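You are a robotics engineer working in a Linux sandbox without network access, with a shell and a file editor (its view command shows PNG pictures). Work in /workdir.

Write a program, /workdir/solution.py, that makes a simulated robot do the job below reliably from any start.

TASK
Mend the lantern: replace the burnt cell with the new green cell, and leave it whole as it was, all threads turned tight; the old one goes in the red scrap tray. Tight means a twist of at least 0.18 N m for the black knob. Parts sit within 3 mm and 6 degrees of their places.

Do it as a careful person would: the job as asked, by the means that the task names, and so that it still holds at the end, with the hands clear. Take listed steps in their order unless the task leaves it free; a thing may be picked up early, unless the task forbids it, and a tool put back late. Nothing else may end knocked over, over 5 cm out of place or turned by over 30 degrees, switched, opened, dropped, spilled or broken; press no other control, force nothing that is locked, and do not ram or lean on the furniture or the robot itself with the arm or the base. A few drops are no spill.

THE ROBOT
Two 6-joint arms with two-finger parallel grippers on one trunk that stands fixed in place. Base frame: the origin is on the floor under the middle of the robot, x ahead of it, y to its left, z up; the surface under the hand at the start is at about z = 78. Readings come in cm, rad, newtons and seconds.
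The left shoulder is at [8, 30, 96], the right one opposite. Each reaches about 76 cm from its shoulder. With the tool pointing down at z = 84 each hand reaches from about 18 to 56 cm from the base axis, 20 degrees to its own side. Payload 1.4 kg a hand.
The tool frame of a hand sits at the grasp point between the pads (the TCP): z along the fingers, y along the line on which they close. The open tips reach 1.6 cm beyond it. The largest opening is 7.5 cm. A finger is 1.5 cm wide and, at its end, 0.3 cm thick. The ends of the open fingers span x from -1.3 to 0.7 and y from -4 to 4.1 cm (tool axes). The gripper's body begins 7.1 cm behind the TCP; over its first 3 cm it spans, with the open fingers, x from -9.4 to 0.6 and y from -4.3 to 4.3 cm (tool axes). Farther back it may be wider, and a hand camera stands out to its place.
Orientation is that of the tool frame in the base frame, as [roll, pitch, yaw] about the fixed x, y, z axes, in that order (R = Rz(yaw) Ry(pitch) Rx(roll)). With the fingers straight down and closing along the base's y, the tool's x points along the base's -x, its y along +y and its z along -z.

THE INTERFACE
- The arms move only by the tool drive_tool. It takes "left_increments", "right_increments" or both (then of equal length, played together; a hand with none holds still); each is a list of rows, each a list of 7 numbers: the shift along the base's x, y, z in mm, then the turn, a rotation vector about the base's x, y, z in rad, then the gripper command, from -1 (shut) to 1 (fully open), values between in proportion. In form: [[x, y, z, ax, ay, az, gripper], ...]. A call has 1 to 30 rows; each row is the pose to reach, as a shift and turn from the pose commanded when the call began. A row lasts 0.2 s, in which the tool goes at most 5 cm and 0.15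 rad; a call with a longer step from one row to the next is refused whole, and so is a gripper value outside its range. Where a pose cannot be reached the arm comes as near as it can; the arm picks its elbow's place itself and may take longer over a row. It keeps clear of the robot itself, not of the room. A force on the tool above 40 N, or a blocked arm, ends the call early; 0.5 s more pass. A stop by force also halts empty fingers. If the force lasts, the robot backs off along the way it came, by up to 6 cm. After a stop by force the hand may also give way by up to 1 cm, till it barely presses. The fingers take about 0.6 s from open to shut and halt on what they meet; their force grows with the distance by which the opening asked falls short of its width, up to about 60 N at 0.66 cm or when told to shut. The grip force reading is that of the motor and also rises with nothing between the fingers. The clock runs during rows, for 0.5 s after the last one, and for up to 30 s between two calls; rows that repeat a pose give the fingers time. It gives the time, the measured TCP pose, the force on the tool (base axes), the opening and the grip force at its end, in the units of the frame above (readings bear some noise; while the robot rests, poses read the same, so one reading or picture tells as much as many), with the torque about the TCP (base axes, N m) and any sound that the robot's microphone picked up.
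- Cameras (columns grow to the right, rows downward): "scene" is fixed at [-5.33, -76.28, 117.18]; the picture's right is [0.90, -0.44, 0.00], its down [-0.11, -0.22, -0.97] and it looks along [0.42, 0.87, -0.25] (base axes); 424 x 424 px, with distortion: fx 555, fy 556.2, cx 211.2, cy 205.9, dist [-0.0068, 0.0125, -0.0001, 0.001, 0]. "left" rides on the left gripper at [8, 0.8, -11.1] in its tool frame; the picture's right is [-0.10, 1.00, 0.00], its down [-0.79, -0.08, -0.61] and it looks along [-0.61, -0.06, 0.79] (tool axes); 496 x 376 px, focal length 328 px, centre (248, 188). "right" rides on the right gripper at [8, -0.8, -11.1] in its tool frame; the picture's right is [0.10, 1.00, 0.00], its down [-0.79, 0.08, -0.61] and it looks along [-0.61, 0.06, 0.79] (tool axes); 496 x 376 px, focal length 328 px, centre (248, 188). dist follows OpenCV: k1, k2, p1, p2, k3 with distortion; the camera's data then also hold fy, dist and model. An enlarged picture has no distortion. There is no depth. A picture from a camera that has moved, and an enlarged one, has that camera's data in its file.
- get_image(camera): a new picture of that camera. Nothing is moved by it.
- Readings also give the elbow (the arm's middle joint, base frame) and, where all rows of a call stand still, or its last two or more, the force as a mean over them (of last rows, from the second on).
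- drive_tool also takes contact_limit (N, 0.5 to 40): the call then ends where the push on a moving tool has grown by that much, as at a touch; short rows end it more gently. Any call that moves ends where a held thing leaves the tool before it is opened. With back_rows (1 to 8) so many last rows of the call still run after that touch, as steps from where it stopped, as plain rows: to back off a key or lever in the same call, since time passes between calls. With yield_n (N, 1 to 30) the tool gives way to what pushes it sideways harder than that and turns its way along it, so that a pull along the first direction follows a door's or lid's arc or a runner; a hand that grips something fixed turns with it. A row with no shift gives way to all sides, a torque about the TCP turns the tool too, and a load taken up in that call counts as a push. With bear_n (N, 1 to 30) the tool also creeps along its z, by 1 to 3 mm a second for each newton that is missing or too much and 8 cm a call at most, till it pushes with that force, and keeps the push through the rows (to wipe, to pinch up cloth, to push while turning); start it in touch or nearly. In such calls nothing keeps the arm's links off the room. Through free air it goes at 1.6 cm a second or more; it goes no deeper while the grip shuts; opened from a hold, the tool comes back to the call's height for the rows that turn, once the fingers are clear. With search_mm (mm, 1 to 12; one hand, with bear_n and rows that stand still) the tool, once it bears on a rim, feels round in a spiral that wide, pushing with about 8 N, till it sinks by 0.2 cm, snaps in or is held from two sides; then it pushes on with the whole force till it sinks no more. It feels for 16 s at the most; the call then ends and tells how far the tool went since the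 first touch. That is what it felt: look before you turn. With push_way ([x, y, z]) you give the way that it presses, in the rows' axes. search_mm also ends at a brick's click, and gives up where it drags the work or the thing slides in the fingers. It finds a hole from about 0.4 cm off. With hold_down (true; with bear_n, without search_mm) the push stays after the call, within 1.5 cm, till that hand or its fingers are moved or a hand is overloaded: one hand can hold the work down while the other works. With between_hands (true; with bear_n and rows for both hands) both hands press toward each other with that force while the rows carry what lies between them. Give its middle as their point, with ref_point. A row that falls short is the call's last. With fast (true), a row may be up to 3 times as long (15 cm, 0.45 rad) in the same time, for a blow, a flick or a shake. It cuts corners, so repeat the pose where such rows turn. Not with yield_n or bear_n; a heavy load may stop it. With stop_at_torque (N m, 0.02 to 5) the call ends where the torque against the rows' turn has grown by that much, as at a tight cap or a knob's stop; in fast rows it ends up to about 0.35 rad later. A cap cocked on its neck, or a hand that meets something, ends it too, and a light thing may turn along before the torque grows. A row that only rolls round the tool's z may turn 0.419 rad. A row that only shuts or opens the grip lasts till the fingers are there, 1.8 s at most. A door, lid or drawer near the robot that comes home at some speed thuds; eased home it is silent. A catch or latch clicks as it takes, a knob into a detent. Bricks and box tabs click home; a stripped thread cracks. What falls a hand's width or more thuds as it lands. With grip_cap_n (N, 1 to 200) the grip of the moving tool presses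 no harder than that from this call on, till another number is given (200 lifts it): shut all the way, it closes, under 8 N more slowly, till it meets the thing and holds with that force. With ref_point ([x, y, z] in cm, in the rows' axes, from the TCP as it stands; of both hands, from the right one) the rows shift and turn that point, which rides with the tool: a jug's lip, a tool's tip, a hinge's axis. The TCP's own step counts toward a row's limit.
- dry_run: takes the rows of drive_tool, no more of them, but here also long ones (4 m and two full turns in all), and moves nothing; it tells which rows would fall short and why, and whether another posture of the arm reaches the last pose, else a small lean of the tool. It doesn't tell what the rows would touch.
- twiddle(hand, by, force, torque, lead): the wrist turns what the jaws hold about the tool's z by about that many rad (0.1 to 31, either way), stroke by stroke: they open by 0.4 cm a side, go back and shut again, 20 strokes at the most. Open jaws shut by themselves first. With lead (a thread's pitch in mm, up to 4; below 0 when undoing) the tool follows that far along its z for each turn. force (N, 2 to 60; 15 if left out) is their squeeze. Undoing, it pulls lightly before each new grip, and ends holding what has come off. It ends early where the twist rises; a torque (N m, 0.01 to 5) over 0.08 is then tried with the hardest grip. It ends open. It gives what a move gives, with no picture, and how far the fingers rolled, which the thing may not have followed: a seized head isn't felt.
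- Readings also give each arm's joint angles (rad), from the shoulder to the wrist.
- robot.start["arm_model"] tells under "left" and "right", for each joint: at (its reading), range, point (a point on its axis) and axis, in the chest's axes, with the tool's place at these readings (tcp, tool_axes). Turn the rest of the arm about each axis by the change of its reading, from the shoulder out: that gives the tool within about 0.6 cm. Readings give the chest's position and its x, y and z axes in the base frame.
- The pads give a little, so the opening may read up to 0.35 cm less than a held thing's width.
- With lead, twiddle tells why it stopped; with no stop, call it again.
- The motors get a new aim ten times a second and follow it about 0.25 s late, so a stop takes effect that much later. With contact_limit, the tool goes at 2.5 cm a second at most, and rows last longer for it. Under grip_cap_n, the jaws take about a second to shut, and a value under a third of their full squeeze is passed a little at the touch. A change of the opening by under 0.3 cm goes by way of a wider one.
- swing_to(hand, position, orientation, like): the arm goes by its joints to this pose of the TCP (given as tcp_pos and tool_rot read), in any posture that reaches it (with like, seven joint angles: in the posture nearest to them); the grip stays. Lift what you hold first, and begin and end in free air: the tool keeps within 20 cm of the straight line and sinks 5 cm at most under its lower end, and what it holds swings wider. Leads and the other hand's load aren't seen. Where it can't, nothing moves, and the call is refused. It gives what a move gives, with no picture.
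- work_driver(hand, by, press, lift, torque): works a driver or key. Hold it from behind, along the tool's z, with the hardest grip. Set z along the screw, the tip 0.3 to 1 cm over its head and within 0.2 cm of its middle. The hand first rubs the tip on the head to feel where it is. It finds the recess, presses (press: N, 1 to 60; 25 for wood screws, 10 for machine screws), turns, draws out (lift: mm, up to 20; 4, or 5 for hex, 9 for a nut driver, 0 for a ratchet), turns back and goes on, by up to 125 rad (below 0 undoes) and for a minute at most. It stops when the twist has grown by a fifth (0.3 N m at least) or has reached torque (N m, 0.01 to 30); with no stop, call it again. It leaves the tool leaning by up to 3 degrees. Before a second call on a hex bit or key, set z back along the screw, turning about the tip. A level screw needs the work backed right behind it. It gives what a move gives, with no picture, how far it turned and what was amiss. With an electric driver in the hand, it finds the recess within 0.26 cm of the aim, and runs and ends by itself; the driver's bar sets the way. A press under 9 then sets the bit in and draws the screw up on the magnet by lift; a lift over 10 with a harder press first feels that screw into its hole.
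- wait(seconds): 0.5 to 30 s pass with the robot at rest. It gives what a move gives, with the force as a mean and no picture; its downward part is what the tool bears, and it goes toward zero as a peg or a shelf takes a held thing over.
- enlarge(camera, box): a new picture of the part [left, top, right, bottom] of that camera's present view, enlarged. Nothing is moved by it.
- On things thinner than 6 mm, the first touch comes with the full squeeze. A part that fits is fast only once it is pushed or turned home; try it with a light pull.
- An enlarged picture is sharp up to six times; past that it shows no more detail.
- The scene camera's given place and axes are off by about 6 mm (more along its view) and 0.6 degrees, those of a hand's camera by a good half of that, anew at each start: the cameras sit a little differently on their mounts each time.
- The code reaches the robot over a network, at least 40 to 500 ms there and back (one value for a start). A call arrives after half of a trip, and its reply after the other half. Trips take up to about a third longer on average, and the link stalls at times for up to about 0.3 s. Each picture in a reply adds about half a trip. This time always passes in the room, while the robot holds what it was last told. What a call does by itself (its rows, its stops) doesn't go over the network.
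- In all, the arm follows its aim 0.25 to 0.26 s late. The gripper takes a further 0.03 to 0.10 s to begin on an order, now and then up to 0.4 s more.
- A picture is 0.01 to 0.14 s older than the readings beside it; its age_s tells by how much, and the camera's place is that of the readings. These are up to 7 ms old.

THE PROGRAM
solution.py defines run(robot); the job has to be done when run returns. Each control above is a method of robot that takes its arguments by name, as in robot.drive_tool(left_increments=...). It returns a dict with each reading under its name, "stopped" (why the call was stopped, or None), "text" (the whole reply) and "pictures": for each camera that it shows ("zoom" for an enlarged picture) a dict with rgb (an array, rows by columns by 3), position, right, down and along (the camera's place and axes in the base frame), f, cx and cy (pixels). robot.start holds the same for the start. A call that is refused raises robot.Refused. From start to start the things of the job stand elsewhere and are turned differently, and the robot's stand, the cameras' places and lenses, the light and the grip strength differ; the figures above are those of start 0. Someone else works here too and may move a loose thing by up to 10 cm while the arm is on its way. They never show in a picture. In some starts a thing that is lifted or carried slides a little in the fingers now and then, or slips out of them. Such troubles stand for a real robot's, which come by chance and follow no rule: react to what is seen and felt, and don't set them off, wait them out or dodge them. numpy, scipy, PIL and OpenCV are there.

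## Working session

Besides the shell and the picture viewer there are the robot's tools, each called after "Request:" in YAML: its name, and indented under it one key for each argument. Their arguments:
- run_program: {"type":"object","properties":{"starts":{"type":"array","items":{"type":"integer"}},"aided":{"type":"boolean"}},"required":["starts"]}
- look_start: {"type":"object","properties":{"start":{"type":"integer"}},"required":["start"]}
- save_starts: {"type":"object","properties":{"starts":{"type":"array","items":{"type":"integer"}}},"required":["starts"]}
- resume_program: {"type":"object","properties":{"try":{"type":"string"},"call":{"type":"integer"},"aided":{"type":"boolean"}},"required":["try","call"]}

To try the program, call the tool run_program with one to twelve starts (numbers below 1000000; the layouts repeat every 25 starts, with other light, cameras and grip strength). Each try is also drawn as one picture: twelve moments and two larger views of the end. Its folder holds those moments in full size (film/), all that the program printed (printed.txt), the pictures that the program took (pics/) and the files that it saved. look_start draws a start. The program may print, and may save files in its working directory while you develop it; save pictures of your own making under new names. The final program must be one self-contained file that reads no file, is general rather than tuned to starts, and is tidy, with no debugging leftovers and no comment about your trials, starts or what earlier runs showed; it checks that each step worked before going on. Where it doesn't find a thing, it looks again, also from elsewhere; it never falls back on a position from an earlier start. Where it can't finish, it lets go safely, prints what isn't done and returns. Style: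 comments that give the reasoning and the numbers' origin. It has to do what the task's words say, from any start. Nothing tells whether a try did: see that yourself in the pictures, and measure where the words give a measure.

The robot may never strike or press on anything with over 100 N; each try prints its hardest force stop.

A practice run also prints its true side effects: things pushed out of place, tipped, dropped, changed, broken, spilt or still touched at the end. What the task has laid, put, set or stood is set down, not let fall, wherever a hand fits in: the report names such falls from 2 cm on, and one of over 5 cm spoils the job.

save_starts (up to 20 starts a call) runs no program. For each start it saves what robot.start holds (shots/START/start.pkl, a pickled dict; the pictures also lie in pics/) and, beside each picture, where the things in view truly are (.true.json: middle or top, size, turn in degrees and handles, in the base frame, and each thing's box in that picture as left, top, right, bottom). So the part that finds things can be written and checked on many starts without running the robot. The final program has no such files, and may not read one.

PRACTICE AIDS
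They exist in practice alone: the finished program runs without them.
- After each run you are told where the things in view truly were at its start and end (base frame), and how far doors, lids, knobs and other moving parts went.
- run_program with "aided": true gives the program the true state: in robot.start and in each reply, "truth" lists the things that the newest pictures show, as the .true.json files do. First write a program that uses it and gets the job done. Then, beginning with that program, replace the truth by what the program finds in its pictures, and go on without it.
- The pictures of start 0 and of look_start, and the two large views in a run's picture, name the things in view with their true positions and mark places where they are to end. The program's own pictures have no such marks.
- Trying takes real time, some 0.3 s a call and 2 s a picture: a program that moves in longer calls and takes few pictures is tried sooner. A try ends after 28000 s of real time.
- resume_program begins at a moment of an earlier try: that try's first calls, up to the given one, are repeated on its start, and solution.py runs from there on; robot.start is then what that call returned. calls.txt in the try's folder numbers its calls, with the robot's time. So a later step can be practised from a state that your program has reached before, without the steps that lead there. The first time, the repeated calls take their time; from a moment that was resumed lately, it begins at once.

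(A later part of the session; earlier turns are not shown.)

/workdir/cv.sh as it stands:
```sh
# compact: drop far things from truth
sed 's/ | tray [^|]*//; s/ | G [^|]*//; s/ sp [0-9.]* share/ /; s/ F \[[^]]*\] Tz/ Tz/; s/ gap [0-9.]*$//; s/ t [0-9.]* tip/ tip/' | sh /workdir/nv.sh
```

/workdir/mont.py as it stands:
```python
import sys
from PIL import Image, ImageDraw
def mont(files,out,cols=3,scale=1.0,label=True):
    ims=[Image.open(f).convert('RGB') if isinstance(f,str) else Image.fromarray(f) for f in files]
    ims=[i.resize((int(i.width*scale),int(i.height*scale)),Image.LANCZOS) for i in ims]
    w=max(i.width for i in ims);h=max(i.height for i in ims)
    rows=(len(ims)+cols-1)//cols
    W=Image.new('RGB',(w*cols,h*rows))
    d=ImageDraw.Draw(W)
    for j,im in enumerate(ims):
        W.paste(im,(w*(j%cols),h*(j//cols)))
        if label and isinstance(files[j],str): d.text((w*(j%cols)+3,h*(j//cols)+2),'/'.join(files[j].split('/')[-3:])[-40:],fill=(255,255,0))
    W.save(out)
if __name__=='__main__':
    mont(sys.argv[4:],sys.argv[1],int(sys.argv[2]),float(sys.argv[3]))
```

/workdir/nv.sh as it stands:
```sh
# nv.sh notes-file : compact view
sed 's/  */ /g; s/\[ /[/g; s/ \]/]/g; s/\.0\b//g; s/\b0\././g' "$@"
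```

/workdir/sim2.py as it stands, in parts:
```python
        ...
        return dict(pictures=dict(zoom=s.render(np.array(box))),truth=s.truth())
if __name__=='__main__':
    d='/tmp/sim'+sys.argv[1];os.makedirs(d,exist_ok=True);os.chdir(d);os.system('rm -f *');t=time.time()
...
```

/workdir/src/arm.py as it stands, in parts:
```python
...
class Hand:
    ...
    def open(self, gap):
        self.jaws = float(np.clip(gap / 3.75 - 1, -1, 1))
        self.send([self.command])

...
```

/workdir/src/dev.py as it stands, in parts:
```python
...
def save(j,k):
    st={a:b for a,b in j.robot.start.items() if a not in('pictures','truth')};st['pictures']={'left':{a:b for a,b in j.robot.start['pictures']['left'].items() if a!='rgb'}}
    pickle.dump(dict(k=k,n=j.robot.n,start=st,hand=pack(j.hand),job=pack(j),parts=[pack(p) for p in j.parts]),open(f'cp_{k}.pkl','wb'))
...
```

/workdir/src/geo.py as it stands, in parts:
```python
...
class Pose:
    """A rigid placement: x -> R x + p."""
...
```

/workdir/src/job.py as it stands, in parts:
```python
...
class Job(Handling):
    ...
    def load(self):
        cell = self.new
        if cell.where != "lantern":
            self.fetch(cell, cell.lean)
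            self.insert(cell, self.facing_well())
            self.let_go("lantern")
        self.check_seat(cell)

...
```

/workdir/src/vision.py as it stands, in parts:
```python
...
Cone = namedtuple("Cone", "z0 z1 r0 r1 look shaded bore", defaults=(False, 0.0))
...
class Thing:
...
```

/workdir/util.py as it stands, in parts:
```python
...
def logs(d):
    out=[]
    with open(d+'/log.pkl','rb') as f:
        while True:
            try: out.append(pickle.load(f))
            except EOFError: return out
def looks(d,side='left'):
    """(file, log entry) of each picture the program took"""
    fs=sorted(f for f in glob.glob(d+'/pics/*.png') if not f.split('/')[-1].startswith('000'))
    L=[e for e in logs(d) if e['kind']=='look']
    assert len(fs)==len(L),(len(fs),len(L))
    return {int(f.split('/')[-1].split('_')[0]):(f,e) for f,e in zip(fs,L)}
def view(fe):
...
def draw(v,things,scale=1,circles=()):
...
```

View /workdir/m.png

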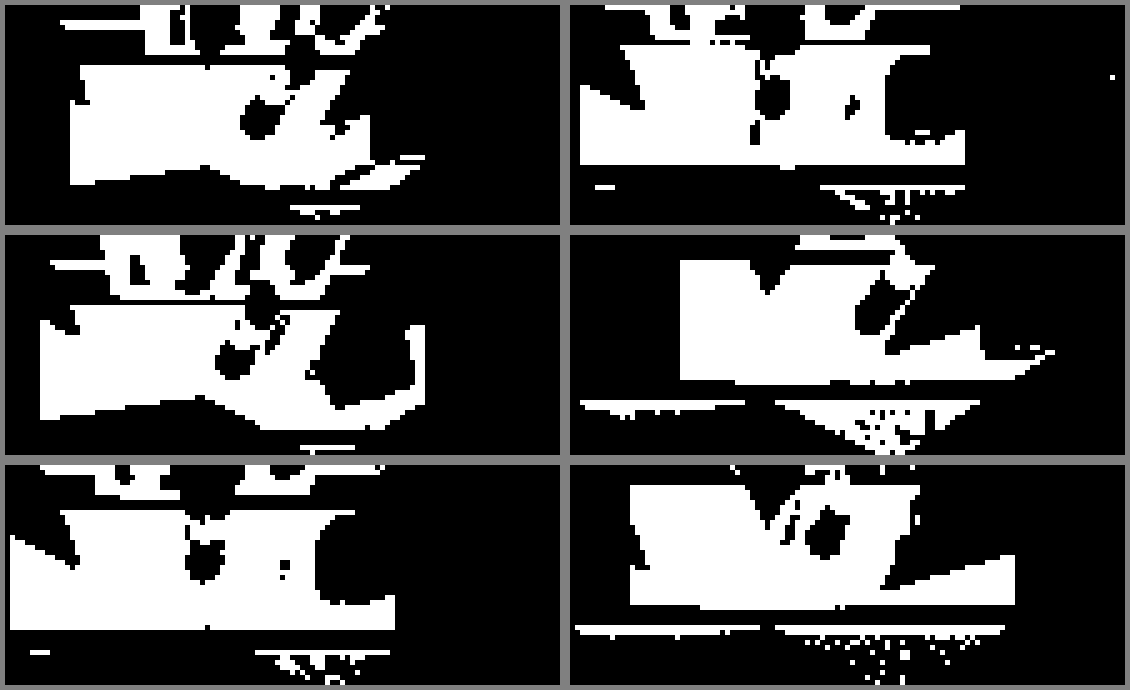

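View /workdir/runs/016_start0/film.png

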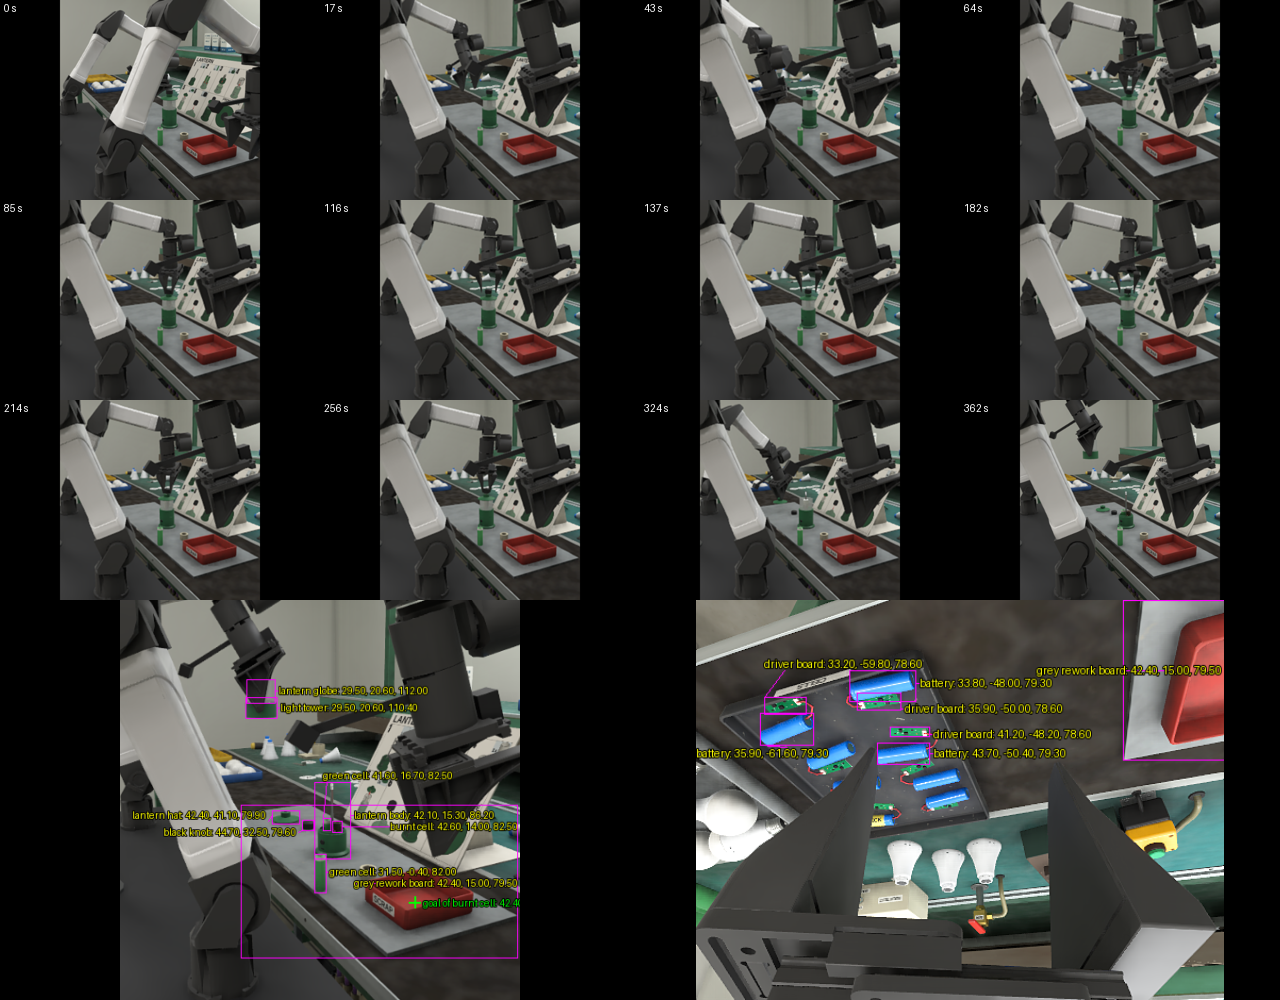

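```bash
cd /workdir; for s in 0 1 3 5 10 19; do grep -B1 'STEP 5' runs/016_start$s/notes.txt | head -1 | cut -c1-330 | sh nv.sh; done; python3 - <<'E'
import json,glob
for s in range(25):
    t=json.load(open(glob.glob(f'/workdir/shots/{s}/*scene*.true.json')[0])) if glob.glob(f'/workdir/shots/{s}/*scene*.true.json') else None
    if t is None: print(s,glob.glob(f'/workdir/shots/{s}/*'));break
    if s==0: print([(x['name'],list(x.keys())) for x in (t if isinstance(t,list) else t['things'])])
E
cat tab.py
```

```text
 = rel head 0 || gc 31.5 -.4 82 y160 | T 42.1 15.3 86.9 y-69 | G 42.1 15.3 88.5 y-69 | H 42.4 41.1 79.9 y-26 | K 44.7 32.5 79.6 y-116 | B 42.1 15.3 86.2 y-69
 = rel head 5 || gc 36 28.6 82 y102 | T 43.5 24.8 86.9 y-84 | G 43.5 24.8 88.5 y-84 | H 41.6 43 79.9 y-56 | K 36.6 8.5 79.6 y-102 | B 43.5 24.8 86.2 y-85
 = rel head -1 || gc 41.2 13.2 82 y-117 | T 37.7 20.5 86.9 y-85 | G 37.7 20.5 88.5 y-85 | H 38.3 47.4 79.9 y-39 | K 41.3 38.3 79.6 y-33 | B 37.7 20.5 86.2 y-85
 = rel head -0 || gc 51.9 -13.7 82 y-141 | T 47.1 6.7 86.9 y-84 | G 47.1 6.7 88.5 y-84 | H 47 33.1 79.9 y-49 | K 44 24.1 79.6 y-14 | tray 47.5 -23.5 80.5 y-90
 = rel head -3 || gc 51.5 23.1 82 y165 | T 42.7 24.5 86.9 y-82 | G 42.7 24.5 88.5 y-82 | H 41.9 42 79.9 y-55 | K 36.7 8 79.6 y-116 | B 42.6 24.5 86.2 y-82
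 = rel head 3 || gc 48.5 22.1 82 y-157 | T 47.2 14.8 86.9 y-80 | G 47.2 14.8 88.5 y-80 | H 42 41.9 79.9 y-39 | K 44 32.1 79.6 y-53 | B 47.2 14.8 86.2 y-81
0 ['/workdir/shots/0/start.pkl', '/workdir/shots/0/pics']
import pickle,json,glob,numpy as np
from PIL import Image
ims=[]
for i in range(30):
    s=pickle.load(open(f'shots/{i}/start.pkl','rb'))
    T={}
    for c in ['scene','left','right']:
        for t in json.load(open(f'shots/{i}/pics/000_{c}.true.json'))['things']:
            if 'centre' in t: T[t['name']]=t
    print(i,'L',s['left_tcp_pos'],'R',s['right_tcp_pos'],'cam',s['pictures']['scene']['position'],s['pictures']['scene']['rgb'].shape, s['pictures']['scene']['f'],s['pictures']['left']['f'],s['pictures']['left']['rgb'].shape)
    print('   ',' | '.join(f"{n}:{T[n]['centre']} {T[n].get('yaw')}" for n in ['lantern body','green cell','red scrap tray','grey rework board'] if n in T))
    print('   ',{n:T[n].get('size') for n in T if n not in ['battery lead','driver board','battery']})
    ims.append(s['pictures']['scene']['rgb'])
for k in range(3):
    W=Image.new('RGB',(424*4,424*3))
    for j,im in enumerate(ims[k*12:k*12+12]):
        W.paste(Image.fromarray(im),(424*(j%4),424*(j//4)))
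    W.save(f'm{k}.png')
```

```bash
cd /workdir; awk '/STEP 12/,/STEP 13/' runs/016_start1/notes.txt | grep -E 'P (18|27|10|4) |^   = |<|>' | sed 's/ tip \[[^]]*\]//; s/ F \[/ F[/; s/| T [^|]*| G [^|]*//; s/gc [^|]*|//g; s/bc [^|]*|//; s/ gap.*//' | sh nv.sh | cut -c1-150 | tail -90
```

```text
 = rel head 5 || H 43.1 25.1 91.4 y-84 | K 36.6 8.5 79.6 y-102 | tray 42.6 -3.5 80.5 y-90 | B 43.1 25.1 86.2 y-83
 > lift knob False
 = held [.45 .03 1.84] pitch -.1 || H 43.1 25.1 91.4 y-84 | K 34 10.3 83.4 y-102 | tray 42.6 -3.5 80.5 y-90 | B 43.1 25.1 86.2 y-83
 > line_up knob 0 0
 = held [.4 .01 1.82] pitch -.2 || H 43.1 25.1 91.4 y-84 | K 36.9 26 95.9 y-74 | B 43.1 25.1 86.2 y-83
 = rel [-5.88 1.48 16.25] head 5 || H 43.1 25.1 91.4 y-84 | K 37 26 95.9 y-74 | B 43.1 25.1 86.2 y-83
 = rel [-2.94 .71 15.83] head 5 || H 43.1 25.1 91.4 y-84 | K 39.9 25.5 95.4 y-74 | B 43.1 25.1 86.2 y-83
 = rel [-.09 -. 15.58] head 5 || H 43.1 25.1 91.4 y-84 | K 43 25.1 95.2 y-74 | B 43.1 25.1 86.2 y-83
 = rel [-.02 -.02 14.48] head 5 || H 43.1 25.1 91.5 y-84 | K 43 25.1 94 y-74 | B 43 25.1 86.2 y-83
 mv 378 t 799 err [-.12 .12 .04] [.1 .3 -1.6] P 4 F[-6. 1. 3.] Tz -.16
 mv 379 t 805.8 err [.53 -.22 -.05] [-1. .6 -.1] P 10 F[-5. -2. 8.] Tz .06
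 > regrip 14.6 75 2.8 40
 = rel head 5 || H 42.9 24.8 91.4 y-14 | K 42.8 24.7 94 y-150 | B 42.8 24.7 86.2 y-13
 < seat_miss .6289165631542488 knob rise .60
 mv 386 t 819.3 err [-.02 .11 -.35] [-. .4 .3] P 18 F[-4. 1. 10.] Tz .03
 mv 387 t 826.1 err [.12 -.06 -.47] [-.1 1. .1] P 18 F[-5. -2. 14.] Tz .1
 > regrip 14.6 75 2.8 40
 = rel head 5 || H 42.9 24.8 91.4 y-14 | K 42.8 24.7 94 y60 | B 42.8 24.7 86.2 y-13
 < seat_miss .5620353720606914 knob rise .56
 mv 393 t 838.1 err [-. .1 -.16] [.3 .3 -.] P 18 F[-4. . 13.] Tz .06
 mv 394 t 845.3 err [.04 -.02 -.28] [.1 1. .1] P 18 F[-3. -1. 16.] Tz .04
 > regrip 14.5 75 2.8 40
 = rel head 5 || H 42.9 24.8 91.4 y-15 | K 42.8 24.8 93.9 y-90 | B 42.8 24.8 86.2 y-13
 < seat_miss .5141556709193367 knob rise .52
 mv 401 t 858.7 err [-.05 -.02 -.26] [.2 .1 .3] P 18 F[1. -1. 9.] Tz .08
 mv 402 t 865.6 err [.03 -.12 -.5] [.3 1.2 .2] P 18 F[-4. -1. 15.] Tz .08
 > regrip 14.5 75 2.8 40
 = rel head 5 || H 42.9 24.8 91.4 y-15 | K 42.9 24.8 93.9 y120 | B 42.9 24.8 86.2 y-14
 < seat_miss .5028997489183098 knob rise .47
 mv 408 t 877.5 err [-.02 .24 -.2] [.2 .3 .] P 18 F[1. -. 20.] Tz .01
 mv 409 t 885.8 err [-.01 -.14 -.26] [.2 1. .4] P 18 F[-4. -2. 15.] Tz .1
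 > regrip 14.4 75 2.8 40
 = rel head 5 || H 42.9 24.8 91.4 y-15 | K 42.9 24.8 93.8 y-30 | B 42.9 24.8 86.2 y-14
 < seat_miss .4470384401709282 knob rise .43
 mv 416 t 899 err [. .13 -.25] [.2 .4 .1] P 18 F[-3. 1. 10.] Tz .01
 mv 417 t 906.6 err [.07 -.15 -.37] [.1 1.2 .1] P 18 F[-4. -1. 15.] Tz .07
 > regrip 14.4 75 2.8 40
 = rel head 5 || H 42.9 24.8 91.4 y-15 | K 42.9 24.8 93.8 y180 | B 42.9 24.8 86.2 y-14
 < seat_miss .4454779675094471 knob rise .39
 mv 423 t 918.4 err [.01 .2 -.24] [.2 .5 .1] P 18 F[3. 1. 18.] Tz .02
 mv 424 t 925.6 err [.04 -.15 -.34] [.3 .9 .5] P 18 F[-4. -1. 16.] Tz .07
 > regrip 14.4 75 2.8 40
 = rel head 5 || H 43 24.8 91.4 y-15 | K 42.9 24.8 93.7 y29 | B 42.9 24.8 86.2 y-14
 < seat_miss .3942810214973207 knob rise .35
 mv 430 t 937.4 err [.04 .15 -.18] [.2 .5 .2] P 18 F[1. . 13.] Tz .04
 mv 431 t 944.2 err [-.01 -.13 -.38] [.2 1.1 .5] P 18 F[-4. -2. 15.] Tz .08
 > regrip 14.3 75 2.8 40
 = rel head 5 || H 43 24.8 91.4 y-15 | K 42.9 24.8 93.7 y-120 | B 42.9 24.8 86.2 y-15
 < seat_miss .33646220191249654 knob rise .31
 mv 437 t 956.1 err [-.07 .14 -.23] [.2 .6 .1] P 18 F[2. -2. 13.] Tz .09
 mv 438 t 963 err [-.09 -.13 -.43] [.5 1.3 .4] P 18 F[-5. -. 14.] Tz .08
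 > regrip 14.3 75 2.8 40
 = rel head 5 || H 43 24.8 91.4 y-16 | K 43 24.8 93.7 y89 | B 43 24.8 86.2 y-15
 < seat_miss .29033447511758936 knob rise .27
 mv 446 t 977.9 err [.05 .08 -.27] [.1 .4 -.] P 18 F[-4. 2. 11.] Tz -.08
 mv 447 t 985.5 err [.07 -.15 -.43] [-. 1.1 .2] P 18 F[-4. -2. 15.] Tz .06
 > regrip 14.2 75 2.8 40
 = rel head 5 || H 43 24.8 91.4 y-16 | K 43 24.8 93.6 y-60 | B 43 24.8 86.2 y-15
 < seat_miss .27689825046844874 knob rise .23
 mv 453 t 997.4 err [.03 .17 -.24] [. .7 .3] P 18 F[2. . 14.] Tz .06
 mv 454 t 1004.2 err [-.05 -.17 -.42] [.3 1.1 .5] P 18 F[-4. -2. 14.] Tz .04
 > regrip 14.2 75 2.8 40
 = rel head 5 || H 43.1 24.8 91.4 y-16 | K 43 24.8 93.6 y150 | B 43 24.8 86.2 y-16
 < seat_miss .20998846026196816 knob rise .18
 mv 460 t 1016.1 err [-.07 .3 -.28] [.2 .7 -.3] P 18 F[2. -3. 18.] Tz .09
 mv 461 t 1022.7 err [-.06 -.18 -.35] [.3 1.2 .1] P 18 F[-5. -1. 15.] Tz .08
 > regrip 14.1 75 2.8 40
 = rel head 5 || H 43.1 24.9 91.4 y-16 | K 43 24.8 93.5 y-1 | B 43 24.8 86.2 y-16
 < seat_miss .1557989855651556 knob rise .14
 mv 467 t 1034.2 err [-.02 .28 -.36] [.2 .5 .2] P 18 F[3. -1. 16.] Tz .03
 mv 468 t 1041 err [.01 -.14 -.44] [.3 1.4 .2] P 18 F[-5. -3. 14.] Tz .07
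 > regrip 14.1 75 2.8 40
 = rel head 5 || H 43 24.8 91.4 y-17 | K 43 24.8 93.5 y-151 | B 43 24.8 86.2 y-16
 < seat_miss .2288613759069591 knob rise .10
 mv 475 t 1054.3 err [-.1 .2 -.33] [.1 .8 -.1] P 18 F[-1. -1. 10.] Tz -.05
 mv 476 t 1061.7 err [-.31 -.09 -.5] [1. 1. .5] P 18 F[-4. -1. 14.] Tz .08
 > regrip 14.1 75 2.8 40
 = rel head 5 || H 43 24.8 91.4 y-17 | K 43 24.9 93.5 y60 | B 43 24.9 86.2 y-17
 < seat_miss .18020880400102612 knob rise .06
 mv 482 t 1073.5 err [-.11 .19 -.33] [.1 .2 .1] P 18 F[1. -3. 14.] Tz .06
 mv 483 t 1082.2 err [-.62 -.07 -.56] [1. 1.6 2.7] P 18 F[-2. -. 14.] Tz .43
 > regrip 14 75 2.8 60
 = rel head 5 || H 43.1 25.6 91.4 y-46 | K 43 25.6 93.4 y-70 | B 43 25.6 86.2 y-46
 < seat_miss .15016908128642115 knob rise .02
 mv 491 t 1096 err [-.07 .27 -.45] [.1 .8 -.] P 27 F[2. 1. 19.] Tz -.04
 mv 492 t 1097.9 err [-.29 .52 -.65] [. 1. 1.9] P 27 F[1. -1. 24.] Tz .33
 mv 493 t 1099.4 err [-.13 .27 -.49] [.3 .8 1.6] P 27 F[-2. . 18.] Tz .21
 mv 494 t 1105.6 err [-.37 .19 -.74] [.3 1.3 4.3] P 27 F[-2. -1. 23.] Tz .67
 = rel head 5 || H 43.7 26.1 91.4 y180 | K 43.7 26.1 93.4 y146 | B 43.7 26.1 86.2 y-180
 < seat_miss .15838844296256127 knob rise .00
```

```bash
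cd /workdir; for s in 3 10; do echo == $s;  awk '/STEP 12/,/STEP 13/' runs/016_start$s/notes.txt | grep -E 'P (18|27|10|4) |^   = r|!!' | sed 's/ tip \[[^]]*\]//; s/ F \[/ F[/; s/T [0-9][^|]*|//; s/G [0-9][^|]*|//; s/H [0-9][^|]*|//; s/tray [^|]*|//; s/gc [^|]*|//g; s/bc [^|]*|//; s/ gap.*//' | sh nv.sh | cut -c1-120 > /tmp/x; head -22 /tmp/x | tail -19; echo ...; tail -22 /tmp/x; done
```

```text
== 3
 = rel [-2.78 .78 15.8] head -1 || K 35.3 21 95.4 y-63 | B 38.2 20.1 86.2 y-81 | tray 36.6 -4.4 80.5 y15
 = rel [-.05 . 15.67] head -1 || K 38 20.2 95.3 y-64 | B 38.2 20.1 86.2 y-81 | tray 36.6 -4.4 80.5 y15
 = rel [-.29 .07 14.86] head -1 || K 37.9 20.2 94.4 y-64 | B 38.2 20.1 86.2 y-81 | tray 36.6 -4.4 80.5 y15
 = rel [-5.45 1.52 16.11] head -1 || K 32.6 21.7 95.6 y-64 | B 38.2 20.1 86.2 y-81
 = rel [-2.73 .88 15.67] head -1 || K 35.3 21.1 95.2 y-63 | B 38.2 20.1 86.2 y-81 | tray 36.6 -4.4 80.5 y15
 = rel [.08 .02 15.44] head -1 || K 38.2 20.2 95.1 y-64 | B 38.2 20.1 86.2 y-81 | tray 36.6 -4.4 80.5 y15
 = rel [.05 -.03 14.46] head -1 || K 38.1 20.2 94 y-64 | B 38.1 20.2 86.2 y-81 | tray 36.6 -4.4 80.5 y15
 mv 501 t 860.6 err [-.16 -.02 .04] [-.5 .5 -1.1] P 4 F[-5. 1. 2.] Tz -.13
 mv 503 t 869.4 err [.55 . -.09] [-1.5 1.2 .3] P 10 F[-3. -1. 7.] Tz .11
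 = rel head -1 || K 38 19.7 94 y-159 | B 38 19.7 86.2 y8 | tray 36.6 -4.4 80.5 y15
 mv 511 t 883.2 err [.07 .24 -.41] [.3 .7 .] P 18 F[-1. 1. 9.] Tz -.03
 mv 513 t 891.8 err [.16 -.11 -.55] [-.1 1.4 .3] P 18 F[-4. -. 13.] Tz .09
 = rel head -1 || K 38 19.8 93.9 y11 | B 38 19.8 86.2 y7 | tray 36.6 -4.4 80.5 y15
 mv 521 t 906.1 err [-.04 .17 -.1] [.1 .5 -.2] P 18 F[-1. -. 15.] Tz -.06
 mv 523 t 916.7 err [.14 -.14 -.24] [-.4 .9 .5] P 18 F[-3. -1. 15.] Tz .07
 = rel head -1 || K 38 19.8 93.9 y-178 | B 38 19.8 86.2 y7 | tray 36.6 -4.4 80.5 y15
 mv 529 t 928 err [-.09 .21 -.14] [-.6 -.4 .2] P 18 F[2. -2. 18.] Tz -.06
 mv 531 t 936.5 err [.11 -.04 -.23] [-.5 .9 .4] P 18 F[-2. -. 14.] Tz .05
 = rel head -1 || K 37.9 19.8 93.8 y-8 | B 37.9 19.8 86.2 y7 | tray 36.6 -4.4 80.5 y15
...
 = rel head -1 || K 37.9 19.8 93.7 y-27 | B 37.9 19.8 86.2 y6 | tray 36.6 -4.4 80.5 y15
 mv 553 t 987.5 err [.05 .13 -.17] [.2 .4 .2] P 18 F[-3. 2. 17.] Tz .07
 mv 555 t 997.2 err [.22 -.1 -.25] [-.6 1.1 .5] P 18 F[-2. -. 15.] Tz .07
 = rel head -1 || K 37.9 19.9 93.7 y143 | B 37.9 19.9 86.2 y6 | tray 36.6 -4.4 80.5 y15
 mv 563 t 1011.8 err [-.03 .13 -.19] [-.1 .5 .] P 18 F[-2. 1. 11.] Tz .02
 mv 565 t 1020.4 err [.13 -.09 -.34] [-.5 1.4 .5] P 18 F[-4. . 15.] Tz .06
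 = rel head -1 || K 37.9 19.9 93.6 y-46 | B 37.9 19.9 86.2 y5 | tray 36.6 -4.4 80.5 y15
 mv 571 t 1031.6 err [-.05 .16 -.05] [.2 .4 -.] P 18 F[1. -2. 18.] Tz -.07
 mv 573 t 1040.1 err [.11 -.08 -.15] [-.5 1.2 .9] P 18 F[-3. -. 15.] Tz .09
 = rel head -1 || K 37.9 19.9 93.6 y125 | B 37.9 19.9 86.2 y5 | tray 36.6 -4.4 80.5 y15
 mv 579 t 1051.4 err [-.03 .21 -.11] [-.7 .5 .1] P 18 F[2. -2. 18.] Tz .07
 mv 581 t 1059.9 err [.11 -.13 -.24] [-.4 1.3 .8] P 18 F[-3. -1. 15.] Tz .09
 = rel head -1 || K 37.9 19.9 93.5 y-65 | B 37.9 19.9 86.2 y5 | tray 36.6 -4.4 80.5 y15
 mv 587 t 1071.4 err [.07 .23 -.1] [.2 .6 .] P 18 F[2. -1. 17.] Tz .05
 mv 589 t 1080.8 err [.16 -.19 -.23] [-.5 1.5 .8] P 18 F[-4. . 15.] Tz .08
 = rel head -1 || K 37.9 20 93.5 y105 | B 37.9 20 86.2 y4 | tray 36.6 -4.4 80.5 y15
 mv 597 t 1095.2 err [-.05 .22 -.21] [. .6 -.2] P 18 F[3. -1. 20.] Tz -.08
 mv 599 t 1106.1 err [-1.54 -.27 -.35] [2.9 .2 4.] P 18 F[-3. 1. 14.] Tz .46
 = rel head -1 || K 38.6 21.7 93.4 y-73 | B 38.6 21.7 86.2 y-58 | tray 36.6 -4.4 80.5 y15
 mv 607 t 1120.2 err [.11 .39 -.52] [.3 1.3 .1] P 27 F[-1. 2. 23.] Tz .01
 mv 608 t 1121.7 err [.05 .38 -.4] [.3 .9 3.3] P 27 F[. -. 23.] Tz .56
 = rel head -1 || K 38.6 21.7 93.4 y-79 | B 38.6 21.7 86.2 y-59
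== 10
 = rel [-3.08 .25 15.73] head -3 || K 40 25.7 95.4 y-86 t1 | B 43.2 25.2 86.2 y-82
 = rel [-.13 .03 15.68] head -3 || K 43 25.3 95.4 y-86 | B 43.2 25.2 86.2 y-82
 = rel [-.05 .01 14.44] head -3 || K 43.1 25.2 94 y-86 | B 43.1 25.2 86.2 y-82
 mv 382 t 732.8 err [.07 .19 .05] [.3 .6 -1.2] P 4 F[-5. 2. 2.] Tz -.24
 mv 384 t 740.6 err [-.17 -.09 -.03] [.5 .4 .4] P 10 F[-4. -. 7.] Tz .08
 = rel head -3 || K 43.1 25.5 94 y-165 | B 43.1 25.5 86.2 y-6
 mv 392 t 753.9 err [.01 .13 -.49] [.1 .7 .1] P 18 F[-2. -. 8.] Tz -.03
 mv 393 t 760.7 err [.33 -.15 -.67] [-. 1. -.3] P 18 F[-3. -2. 13.] Tz .05
 = rel head -3 || K 43.1 25.5 93.9 y34 | B 43.1 25.5 86.2 y-7
 mv 399 t 771.2 err [.06 .08 -.14] [.1 .3 .1] P 18 F[4. -1. 14.] Tz .06
 mv 400 t 778.1 err [.29 -.1 -.35] [-.4 1. .2] P 18 F[-2. -2. 17.] Tz .03
 = rel head -3 || K 43 25.5 93.9 y-126 | B 43 25.5 86.2 y-8
 mv 407 t 790.4 err [.02 .01 -.6] [.1 .6 -.2] P 18 F[-2. . 13.] Tz -.09
 !! 408 stopped in row 5 (left hand): the torque grew by the amount asked; the commanded pose is now the measured one ['
 mv 408 t 792.1 err [.48 -.1 -.39] [-.5 -.3 148.7] P 18 F[-2. 1. 2.] Tz -.09
 mv 410 t 795.8 err [-.04 .22 -.88] [.5 1. 3.9] P 27 F[3. -1. 24.] Tz .06
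 mv 411 t 802 err [.28 -.23 -.98] [-.4 1.3 3.8] P 27 F[-1. -1. 24.] Tz .07
 = rel head -3 || K 43 25.5 93.9 y80 | B 43 25.5 86.2 y-7
 mv 419 t 815.4 err [.12 .04 -.64] [.2 .6 3.] P 18 F[3. 1. 16.] Tz .02
...
 = rel head -3 || K 42.9 25.6 93.7 y172 | B 42.9 25.6 86.2 y-7
 mv 458 t 899.3 err [-.07 .02 -.29] [-.1 .2 2.1] P 18 F[-2. . 13.] Tz .04
 mv 460 t 907.1 err [.13 -.03 -.46] [-.6 -.2 3.] P 18 F[-2. -1. 15.] Tz .08
 = rel head -3 || K 42.8 25.7 93.6 y15 | B 42.8 25.7 86.2 y-7
 mv 467 t 919.1 err [-.01 .04 -.41] [.2 .4 2.2] P 18 F[3. -2. 17.] Tz .02
 mv 469 t 926.9 err [.18 -.13 -.49] [-.6 .2 2.9] P 18 F[-3. -2. 15.] Tz .05
 = rel head -3 || K 42.8 25.7 93.6 y-142 | B 42.8 25.7 86.2 y-7
 mv 477 t 940.4 err [-.01 .06 -.46] [.1 .6 2.3] P 18 F[. -2. 14.] Tz .01
 mv 479 t 948.1 err [.15 -.16 -.58] [-.5 -.1 3.2] P 18 F[-2. -1. 15.] Tz .06
 = rel head -3 || K 42.8 25.7 93.6 y62 | B 42.8 25.7 86.2 y-6
 mv 486 t 960.4 err [-.11 .01 -.32] [-.2 .4 2.5] P 18 F[2. -1. 16.] Tz -.04
 mv 488 t 968.3 err [.15 -.15 -.48] [-.7 . 3.2] P 18 F[-1. -1. 15.] Tz .04
 = rel head -3 || K 42.8 25.7 93.5 y-95 | B 42.8 25.7 86.2 y-6
 mv 496 t 981.6 err [-.01 -.07 -.35] [.1 .1 2.3] P 18 F[1. -. 17.] Tz .07
 mv 498 t 989.4 err [.14 -.1 -.48] [-.7 -. 3.1] P 18 F[-2. -1. 15.] Tz .13
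 = rel head -3 || K 42.8 25.7 93.5 y108 | B 42.8 25.7 86.2 y-6
 mv 505 t 1001.5 err [-.01 .06 -.38] [-. .3 2.5] P 18 F[. 1. 16.] Tz .04
 mv 507 t 1009.4 err [.22 -.22 -.52] [-1. .2 5.2] P 18 F[-3. -1. 15.] Tz .45
 = rel head -3 || K 42.7 25.9 93.4 y-46 | B 42.7 25.9 86.2 y-8
 mv 514 t 1020.7 err [.09 .32 -.73] [.3 .8 2.6] P 27 F[-2. -1. 22.] Tz .1
 mv 515 t 1022.1 err [.08 .21 -.68] [.3 .8 5.5] P 27 F[-. . 21.] Tz .57
 = rel head -3 || K 42.8 25.9 93.4 y-48 | B 42.8 25.9 86.2 y-8
```

```bash
cd /workdir; python3 - <<'E'
from util import *
for s in (0,1,3,5,10,19):
    print('==',s)
    T={}
    for c in ['scene','left','right']:
        for t in json.load(open(f'shots/{s}/pics/000_{c}.true.json'))['things']:
            if 'centre' in t and t['name'] in('red scrap tray','lantern body') or t['name']=='green cell' and t['centre'][2]<82.3: T[t['name']]=(t['centre'],t.get('yaw'))
    print(T)
    last={}
    for e in logs(f'runs/016_start{s}'):
        if e['kind']=='look':
            for t in e['truth'] or []:
                if 'centre' in t and t['name'] not in('lantern body','black knob','lantern hat','light tower','lantern globe','burnt cell','green cell','battery','driver board','battery lead','grey rework board') or t['name']=='green cell' and t['centre'][2]<82.1:
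                    k=t['name'];c=np.array(t['centre'])
                    if k not in last or np.abs(last[k]-c).max()>0.3: print('  ',e['n'],k,c,t.get('yaw'))
                    last[k]=c
E
cat runs/016_start3/printed.txt; grep -n "408" runs/016_start10/notes.txt | head -3; sed -n 405,411p runs/016_start10/calls.txt
```

```text
== 0
{'green cell': ([31.6, -0.4, 82.0], 160.0), 'lantern body': ([43.5, 15.0, 86.2], -90.0), 'red scrap tray': ([42.5, -13.5, 80.5], -90.0)}
   2 green cell [31.6 -0.4 82. ] 160.0
   2 lantern leaflet [67.1 16.7 91.3] -89.0
   7 red scrap tray [ 42.5 -13.5  80.5] -90.0
== 1
{'green cell': ([36.0, 28.6, 82.0], 102.0), 'lantern body': ([43.5, 25.0, 86.2], -90.0)}
   2 green cell [36.  28.6 82. ] 102.0
   15 red scrap tray [42.5 -3.5 80.5] -90.0
   33 lantern leaflet [65.7 27.6 91.3] -90.0
   237 green press button [69.6 -9.1 85.7] None
== 3
{'green cell': ([41.2, 13.2, 82.0], -117.0), 'lantern body': ([38.5, 20.0, 86.2], -90.0)}
   2 green cell [41.2 13.2 82. ] -117.0
   2 lantern leaflet [61.4 23.3 91.3] -90.0
   2 battery tray [ 41.5 -50.   79.1] -90.0
   7 red scrap tray [36.6 -4.4 80.5] 15.0
== 5
{'green cell': ([51.9, -13.7, 82.0], -141.0), 'red scrap tray': ([47.5, -23.5, 80.5], -90.0), 'lantern body': ([48.5, 5.0, 86.2], -90.0)}
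   2 green cell [ 51.9 -13.7  82. ] -141.0
   2 red scrap tray [ 47.5 -23.5  80.5] -90.0
   2 lantern leaflet [72.5  5.  91.3] -90.0
   39 green press button [ 74.6 -29.1  85.7] None
   237 empty housing [83.5 44.8 81.2] -35.0
== 10
{'green cell': ([51.5, 23.1, 82.0], 165.0), 'lantern body': ([43.5, 25.0, 86.2], -90.0)}
   2 green cell [51.5 23.1 82. ] 165.0
   15 red scrap tray [42.5 -3.5 80.5] -90.0
   45 lantern leaflet [67.5 25.  91.3] -90.0
== 19
{'green cell': ([48.5, 22.1, 82.0], -157.0), 'lantern body': ([48.5, 15.0, 86.2], -90.0)}
   2 green cell [48.5 22.1 82. ] -157.0
   2 lantern leaflet [72.5 15.  91.3] -90.0
   7 red scrap tray [50.2 -8.9 80.5] -177.0
The lantern is mended.
582:   !! 408 stopped in row 5 (left hand): the torque grew by the amount asked; the commanded pose is now the measured one ['stopped in row 5 (left hand): the torque grew by the amount asked; the commanded pose is now the measured one']
583:      mv 408 t 792.1 tip [42.65 26.1  14.09] err [ 0.48 -0.1  -0.39] [ -0.5  -0.3 148.7] P 18 F [-2.  1.  2.] Tz -0.09 gap 2.69
606:  < seat_miss 0.45419640843827835 knob  rise 0.42
405 786.6 s drive_tool
406 788.8 s drive_tool
407 790.4 s drive_tool
408 792.1 s drive_tool
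409 793.6 s drive_tool
410 795.8 s drive_tool
411 802.0 s drive_tool
```

```bash
cd /workdir; ls runs/016_start3/film runs/016_start19/film | tr '\n' ' '; python3 mont.py m.png 3 1 runs/016_start3/film/00* runs/016_start3/film/01* runs/016_start3/pics/000_right.png runs/016_start19/film/00* runs/016_start19/film/01* runs/016_start19/pics/000_right.png
```

```text
runs/016_start19/film: 00_0s.png 01_19s.png 02_47s.png 03_70s.png 04_103s.png 05_126s.png 06_160s.png 07_193s.png 08_242s.png 09_291s.png 10_365s.png 11_419s.png  runs/016_start3/film: 00_0s.png 01_41s.png 02_91s.png 03_142s.png 04_205s.png 05_291s.png 06_360s.png 07_498s.png 08_686s.png 09_845s.png 10_987s.png 11_1136s.png 
```

View /workdir/m.png

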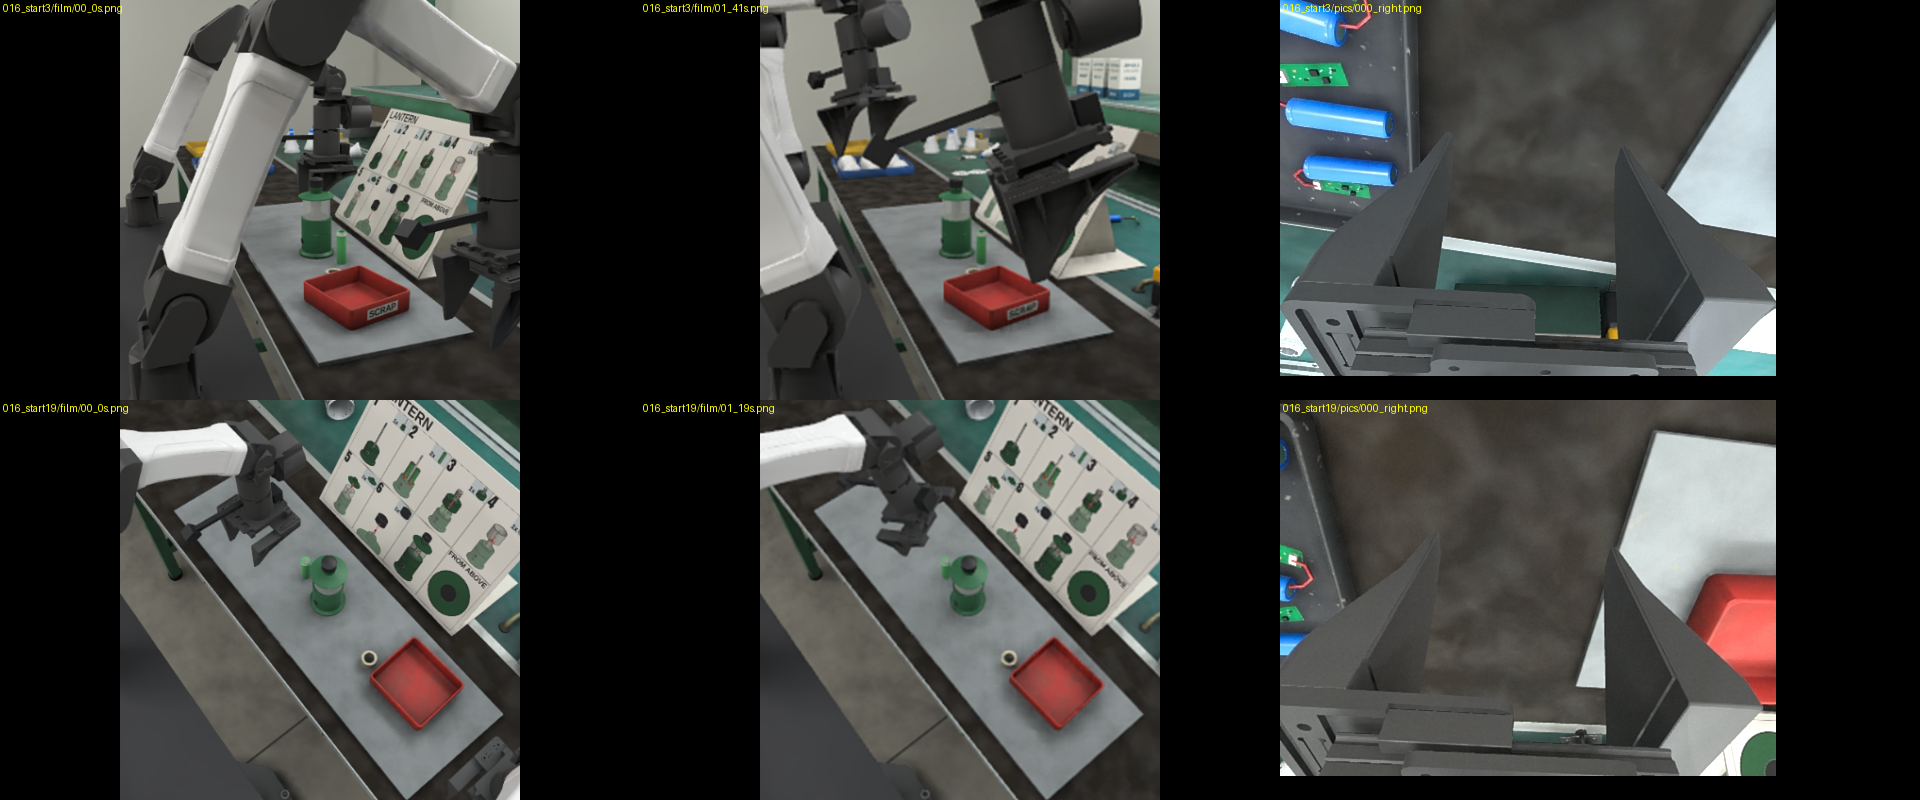

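```bash
cd /workdir; for s in 1 3 10; do echo == $s; awk '/STEP 7/,/STEP 9/' runs/016_start$s/notes.txt | grep -E 'fit .*(cell)|= held|> (take|line_up|set_down|lower|let_go)|shut|<' | sed 's/| [TGHK] [^|]*//g; s/|| [TGHK] [^|]*/||/; s/| tray [^|]*//; s/| B [^|]*//' | sh nv.sh | cut -c1-140 | head -34; done
```

```text
== 1
 < see_tray True rise .60
 < tray_place [41. -2.5 79.2] 28 rise .60
 > take burnt cell -6.5 30
 shut 20 1.75 16.8
 fit 233 burnt cell sp .2 share .60 foot [37.8 26.24 6.51] tilt [-.5 .1] moved [-. -.04 .01]
 = held [2.84 -.05 6.2] pitch -.3 || gc 36 28.6 82 y102 | gc 44.3 24.9 82.5 y170 | bc 37.5 26.3 88.4 y170 t1 
 < see_tray True rise .60
 < tray_place [48. -4.5 79.2] 30.2 rise .60
 > set_down [48. -4.5 79.2] 0 tray
 fit 237 burnt cell sp .2 share .62 foot [46.58 -3.14 5.01] tilt [-.2 .3] moved [.01 .05 -.12]
 = held [2.92 -. 6.29] pitch -.3 || gc 36 28.6 82 y102 | bc 46.2 -2.9 86.8 y143 
 > lower 
 > let_go tray
 < way_in (0, 30) new cell [36.71 28.57 78.64] [30, 36, 42, 48, 54] rise .60
 > take new cell 0 30
 fit 245 new cell sp 1 share .89 foot [36.41 28.5 -.22] tilt [. -.] moved [-.29 -.07 -.06]
 fit 247 new cell sp .3 share .89 foot [36.38 28.37 -.2] tilt [. .1] moved [-.03 -.13 .02]
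 shut 20 1.75 18.1
 fit 251 new cell sp .2 share .23 foot [33.37 28.45 3.89] tilt [-.3 .1] moved [.03 . .03]
 fit 251 new cell sp .7 share .41 foot [33.89 28.44 3.47] tilt [-10.9 .7] moved [-.04 .04 -.45]
 = held [3.26 . 6.23] pitch -0 || gc 32.8 28.6 86.1 y101 t2 | gc 44.3 24.9 82.5 y170 
 > line_up new cell -6.5 0
 fit 253 new cell sp .2 share .21 foot [35.63 26.81 6.29] tilt [.7 .] moved [.07 .01 .02]
 fit 253 new cell sp .7 share .46 foot [36.14 26.7 5.8] tilt [-6.2 1.7] moved [.19 -.01 -.48]
 = held [3.26 . 6.23] pitch -0 || gc 35 27 88.6 y91 t2 | gc 44.3 24.9 82.5 y170 
 fit 265 new cell sp .2 share .40 foot [38.2 26.37 6.24] tilt [-.9 -.] moved [-.1 .05 -.11]
 fit 265 new cell sp .7 share .54 foot [38.32 26.33 6.18] tilt [-7. 1.6] moved [-.32 .11 -.19]
 = held [3.26 . 6.23] pitch -0 || gc 37.5 26.6 88.6 y90 t2 
 > line_up new cell -6.5 .2
 fit 267 new cell sp .2 share .47 foot [35.92 26.94 6.27] tilt [.1 .1] moved [-.2 .06 -.13]
 fit 267 new cell sp .7 share .63 foot [35.48 27.07 6.72] tilt [2.8 -.6] moved [-.49 .15 .31]
 = held [3.7 .04 5.6] pitch 3.4 || gc 35.3 27.2 88.7 y90 t3 
 > lower 
 > let_go lantern
== 3
 < see_tray True rise .60
 < tray_place [35. -4.5 79.2] 28 rise .60
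 > take burnt cell -6.9 30
 shut 20 1.74 16.1
 fit 227 burnt cell sp .2 share .58 foot [31.74 22.36 6.48] tilt [-.1 .2] moved [-.06 .01 .01]
 = held [3.03 -.02 6.18] pitch -.1 || gc 41.2 13.2 82 y-117 | gc 39.1 20 82.5 y160 | bc 32.5 22.8 88.4 y160 
 < see_tray True rise .60
 < tray_place [35.5 -5. 79.2] 30.5 rise .60
 > set_down [35.5 -5. 79.2] 0 tray
 fit 231 burnt cell sp .2 share .67 foot [34.26 -3.39 4.98] tilt [. .] moved [.01 -.02 .03]
 = held [3. -.02 6.16] pitch -.1 || gc 41.2 13.2 82 y-117 | bc 35.3 -3 86.8 y134 
 > lower 
 > let_go tray
 < way_in (45, 30) new cell [40.86 12.71 78.54] [30, 36, 42, 48, 54] rise .60
 > take new cell 45 30
 fit 239 new cell sp 1 share .87 foot [40.65 12.69 -.05] tilt [. .1] moved [-.21 -.02 .21]
 fit 241 new cell sp .3 share .91 foot [40.54 12.79 .03] tilt [. .1] moved [-.11 .1 .08]
 shut 20 1.74 16.4
 fit 245 new cell sp .2 share .36 foot [37.37 12.01 3.64] tilt [1.1 -.2] moved [.01 .03 .12]
 fit 245 new cell sp .7 share .63 foot [37.9 12.21 3.16] tilt [-7.9 -3.3] moved [.04 .06 -.39]
 = held [2.63 .05 6.88] pitch -9.2 || gc 38 12.4 85.6 y-116 t2 | gc 39.1 20 82.5 y160 
 > line_up new cell -6.9 0
 fit 247 new cell sp .2 share .59 foot [29.91 23.33 6.09] tilt [.5 -.2] moved [-.07 .02 -.04]
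 = held [2.71 .04 6.9] pitch -9.4 || gc 30.6 23.8 88.6 y-159 t10 | gc 39.1 20 82.5 y160 
 fit 261 new cell sp .2 share .60 foot [31.51 22.46 6.23] tilt [1.1 -.4] moved [-.04 .01 .04]
 = held [2.76 .03 6.84] pitch -8.8 || gc 32.2 22.9 88.7 y-159 t10 | bc 36.8 -5 82.4 y134 
 > line_up new cell -6.9 .2
 fit 263 new cell sp .2 share .56 foot [30.37 23. 6.34] tilt [.3 .1] moved [-.03 .01 -.]
 = held [2.8 .03 6.82] pitch -8.4 || gc 31.1 23.4 88.8 y-159 t9 | bc 36.8 -5 82.4 y134 
 fit 275 new cell sp .2 share .45 foot [31.58 22.33 6.37] tilt [.7 -.2] moved [-.03 -. .01]
 fit 275 new cell sp .7 share .41 foot [31.5 22.37 6.51] tilt [-.2 .2] moved [-.16 .06 .16]
 = held [2.8 .03 6.82] pitch -8.4 || gc 32.3 22.8 88.8 y-159 t10 | bc 36.9 -5 82.4 y134 
 > line_up new cell -6.9 -.2
 fit 277 new cell sp .2 share .37 foot [29.71 23.21 6.38] tilt [.1 -.1] moved [-.08 .01 .06]
== 10
 < see_tray True rise .60
 < tray_place [40.5 -2. 79.2] 28 rise .60
 > take burnt cell -2.7 30
 shut 20 1.72 15.3
 fit 245 burnt cell sp .2 share .71 foot [37.41 26.73 6.6] tilt [-.1 -.3] moved [.03 -.02 .]
 = held [3.03 -.01 6.2] pitch -.1 || gc 51.5 23.1 82 y165 | gc 44.6 24.9 82.5 y172 | bc 37.6 26.1 88.5 y171 
 < see_tray True rise .60
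 < tray_place [42. -3.5 79.2] 30.4 rise .60
 > set_down [42. -3.5 79.2] 0 tray
 fit 249 burnt cell sp .2 share .77 foot [40.31 -2. 5.07] tilt [.3 -.3] moved [-.06 .01 .05]
 = held [3.05 -.05 6.14] pitch 0 || gc 51.5 23.1 82 y165 | bc 40.6 -2.5 86.7 y138 t1 
 > lower 
 > let_go tray
 < way_in (60, 30) new cell [51.68 23.77 78.69] [30, 36, 42, 48, 54] rise .60
 > take new cell 60 30
 fit 257 new cell sp 1 share .88 foot [51.28 23.85 -.04] tilt [-. .] moved [-.41 .08 .06]
 fit 259 new cell sp .3 share .84 foot [51.22 23.92 -.03] tilt [. -.1] moved [-.05 .07 .01]
 shut 20 1.73 16.3
 fit 263 new cell sp .2 share .71 foot [49.35 21.47 3.74] tilt [.7 .1] moved [-.01 -.02 .06]
 = held [2.64 -. 5.87] pitch .1 || gc 49.6 20.7 85.7 y166 | gc 44.6 24.9 82.5 y172 
 > line_up new cell -2.8 0
 fit 266 new cell sp .2 share .65 foot [47.53 19.11 7.57] tilt [.9 .1] moved [-.01 -.01 .02]
 = held [2.64 -. 5.84] pitch .1 || gc 47.7 18.3 89.5 y166 | gc 44.6 24.9 82.5 y172 
 > line_up new cell -2.8 0
 fit 268 new cell sp .2 share .71 foot [35.09 26.86 5.89] tilt [1.2 .1] moved [-.05 . -.06]
 = held [2.71 -.01 5.87] pitch .2 || gc 35.4 26.3 87.9 y104 t1 | gc 44.6 24.9 82.5 y172 
 > lower 
 > let_go lantern
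 fit 285 new cell sp .07 share .74 foot [41.49 26.1 .6] tilt [-.2 -.3] moved [-. -.03 .04]
 < seat_miss .043658614523138795 new cell rise .60
```

```bash
cd /workdir; cat > showfit.py <<'E'
"""python3 showfit.py scale cols run:call ... : draws last fit at these calls"""
from util import *
from vision import *
import cv2
def fits(run):
    return [e for e in logs(run) if e['kind']=='fit']
def things(e,key='found'):
    return [Thing(e['name'],[Cone(*c) for c in e['cones']],Pose(*e[key]))]+[Thing(n,[Cone(*c) for c in cs],Pose(*p)) for n,cs,p in e['others']]
if __name__=='__main__':
    sc,cols=float(sys.argv[1]),int(sys.argv[2]);ims=[]
    for a in sys.argv[3:]:
        run,n=a.split(':');run='runs/'+run;n=int(n)
        L=looks(run);v=view(L[n]);F=[e for e in fits(run) if e['n']==n]
        if F: v.pose=Pose(*F[-1]['view'])
        im=draw(v,things(F[-1]) if F else [],sc)
        cv2.putText(im,a,(5,15),0,.5,(255,255,0));ims.append(im)
    h,w=max(i.shape[0] for i in ims),max(i.shape[1] for i in ims)
    W=np.zeros((h*-(-len(ims)//cols),w*cols,3),np.uint8)
    for k,im in enumerate(ims): W[k//cols*h:k//cols*h+im.shape[0],k%cols*w:k%cols*w+im.shape[1]]=im
    Image.fromarray(W).save('m.png')
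E
python3 showfit.py 1 3 016_start1:233 016_start1:251 016_start1:253 016_start1:267 016_start3:245 016_start10:263
```

```text
Traceback (most recent call last):
  File "/workdir/showfit.py", line 13, in <module>
    L=looks(run);v=view(L[n]);F=[e for e in fits(run) if e['n']==n]
                        ~^^^
KeyError: 233
```

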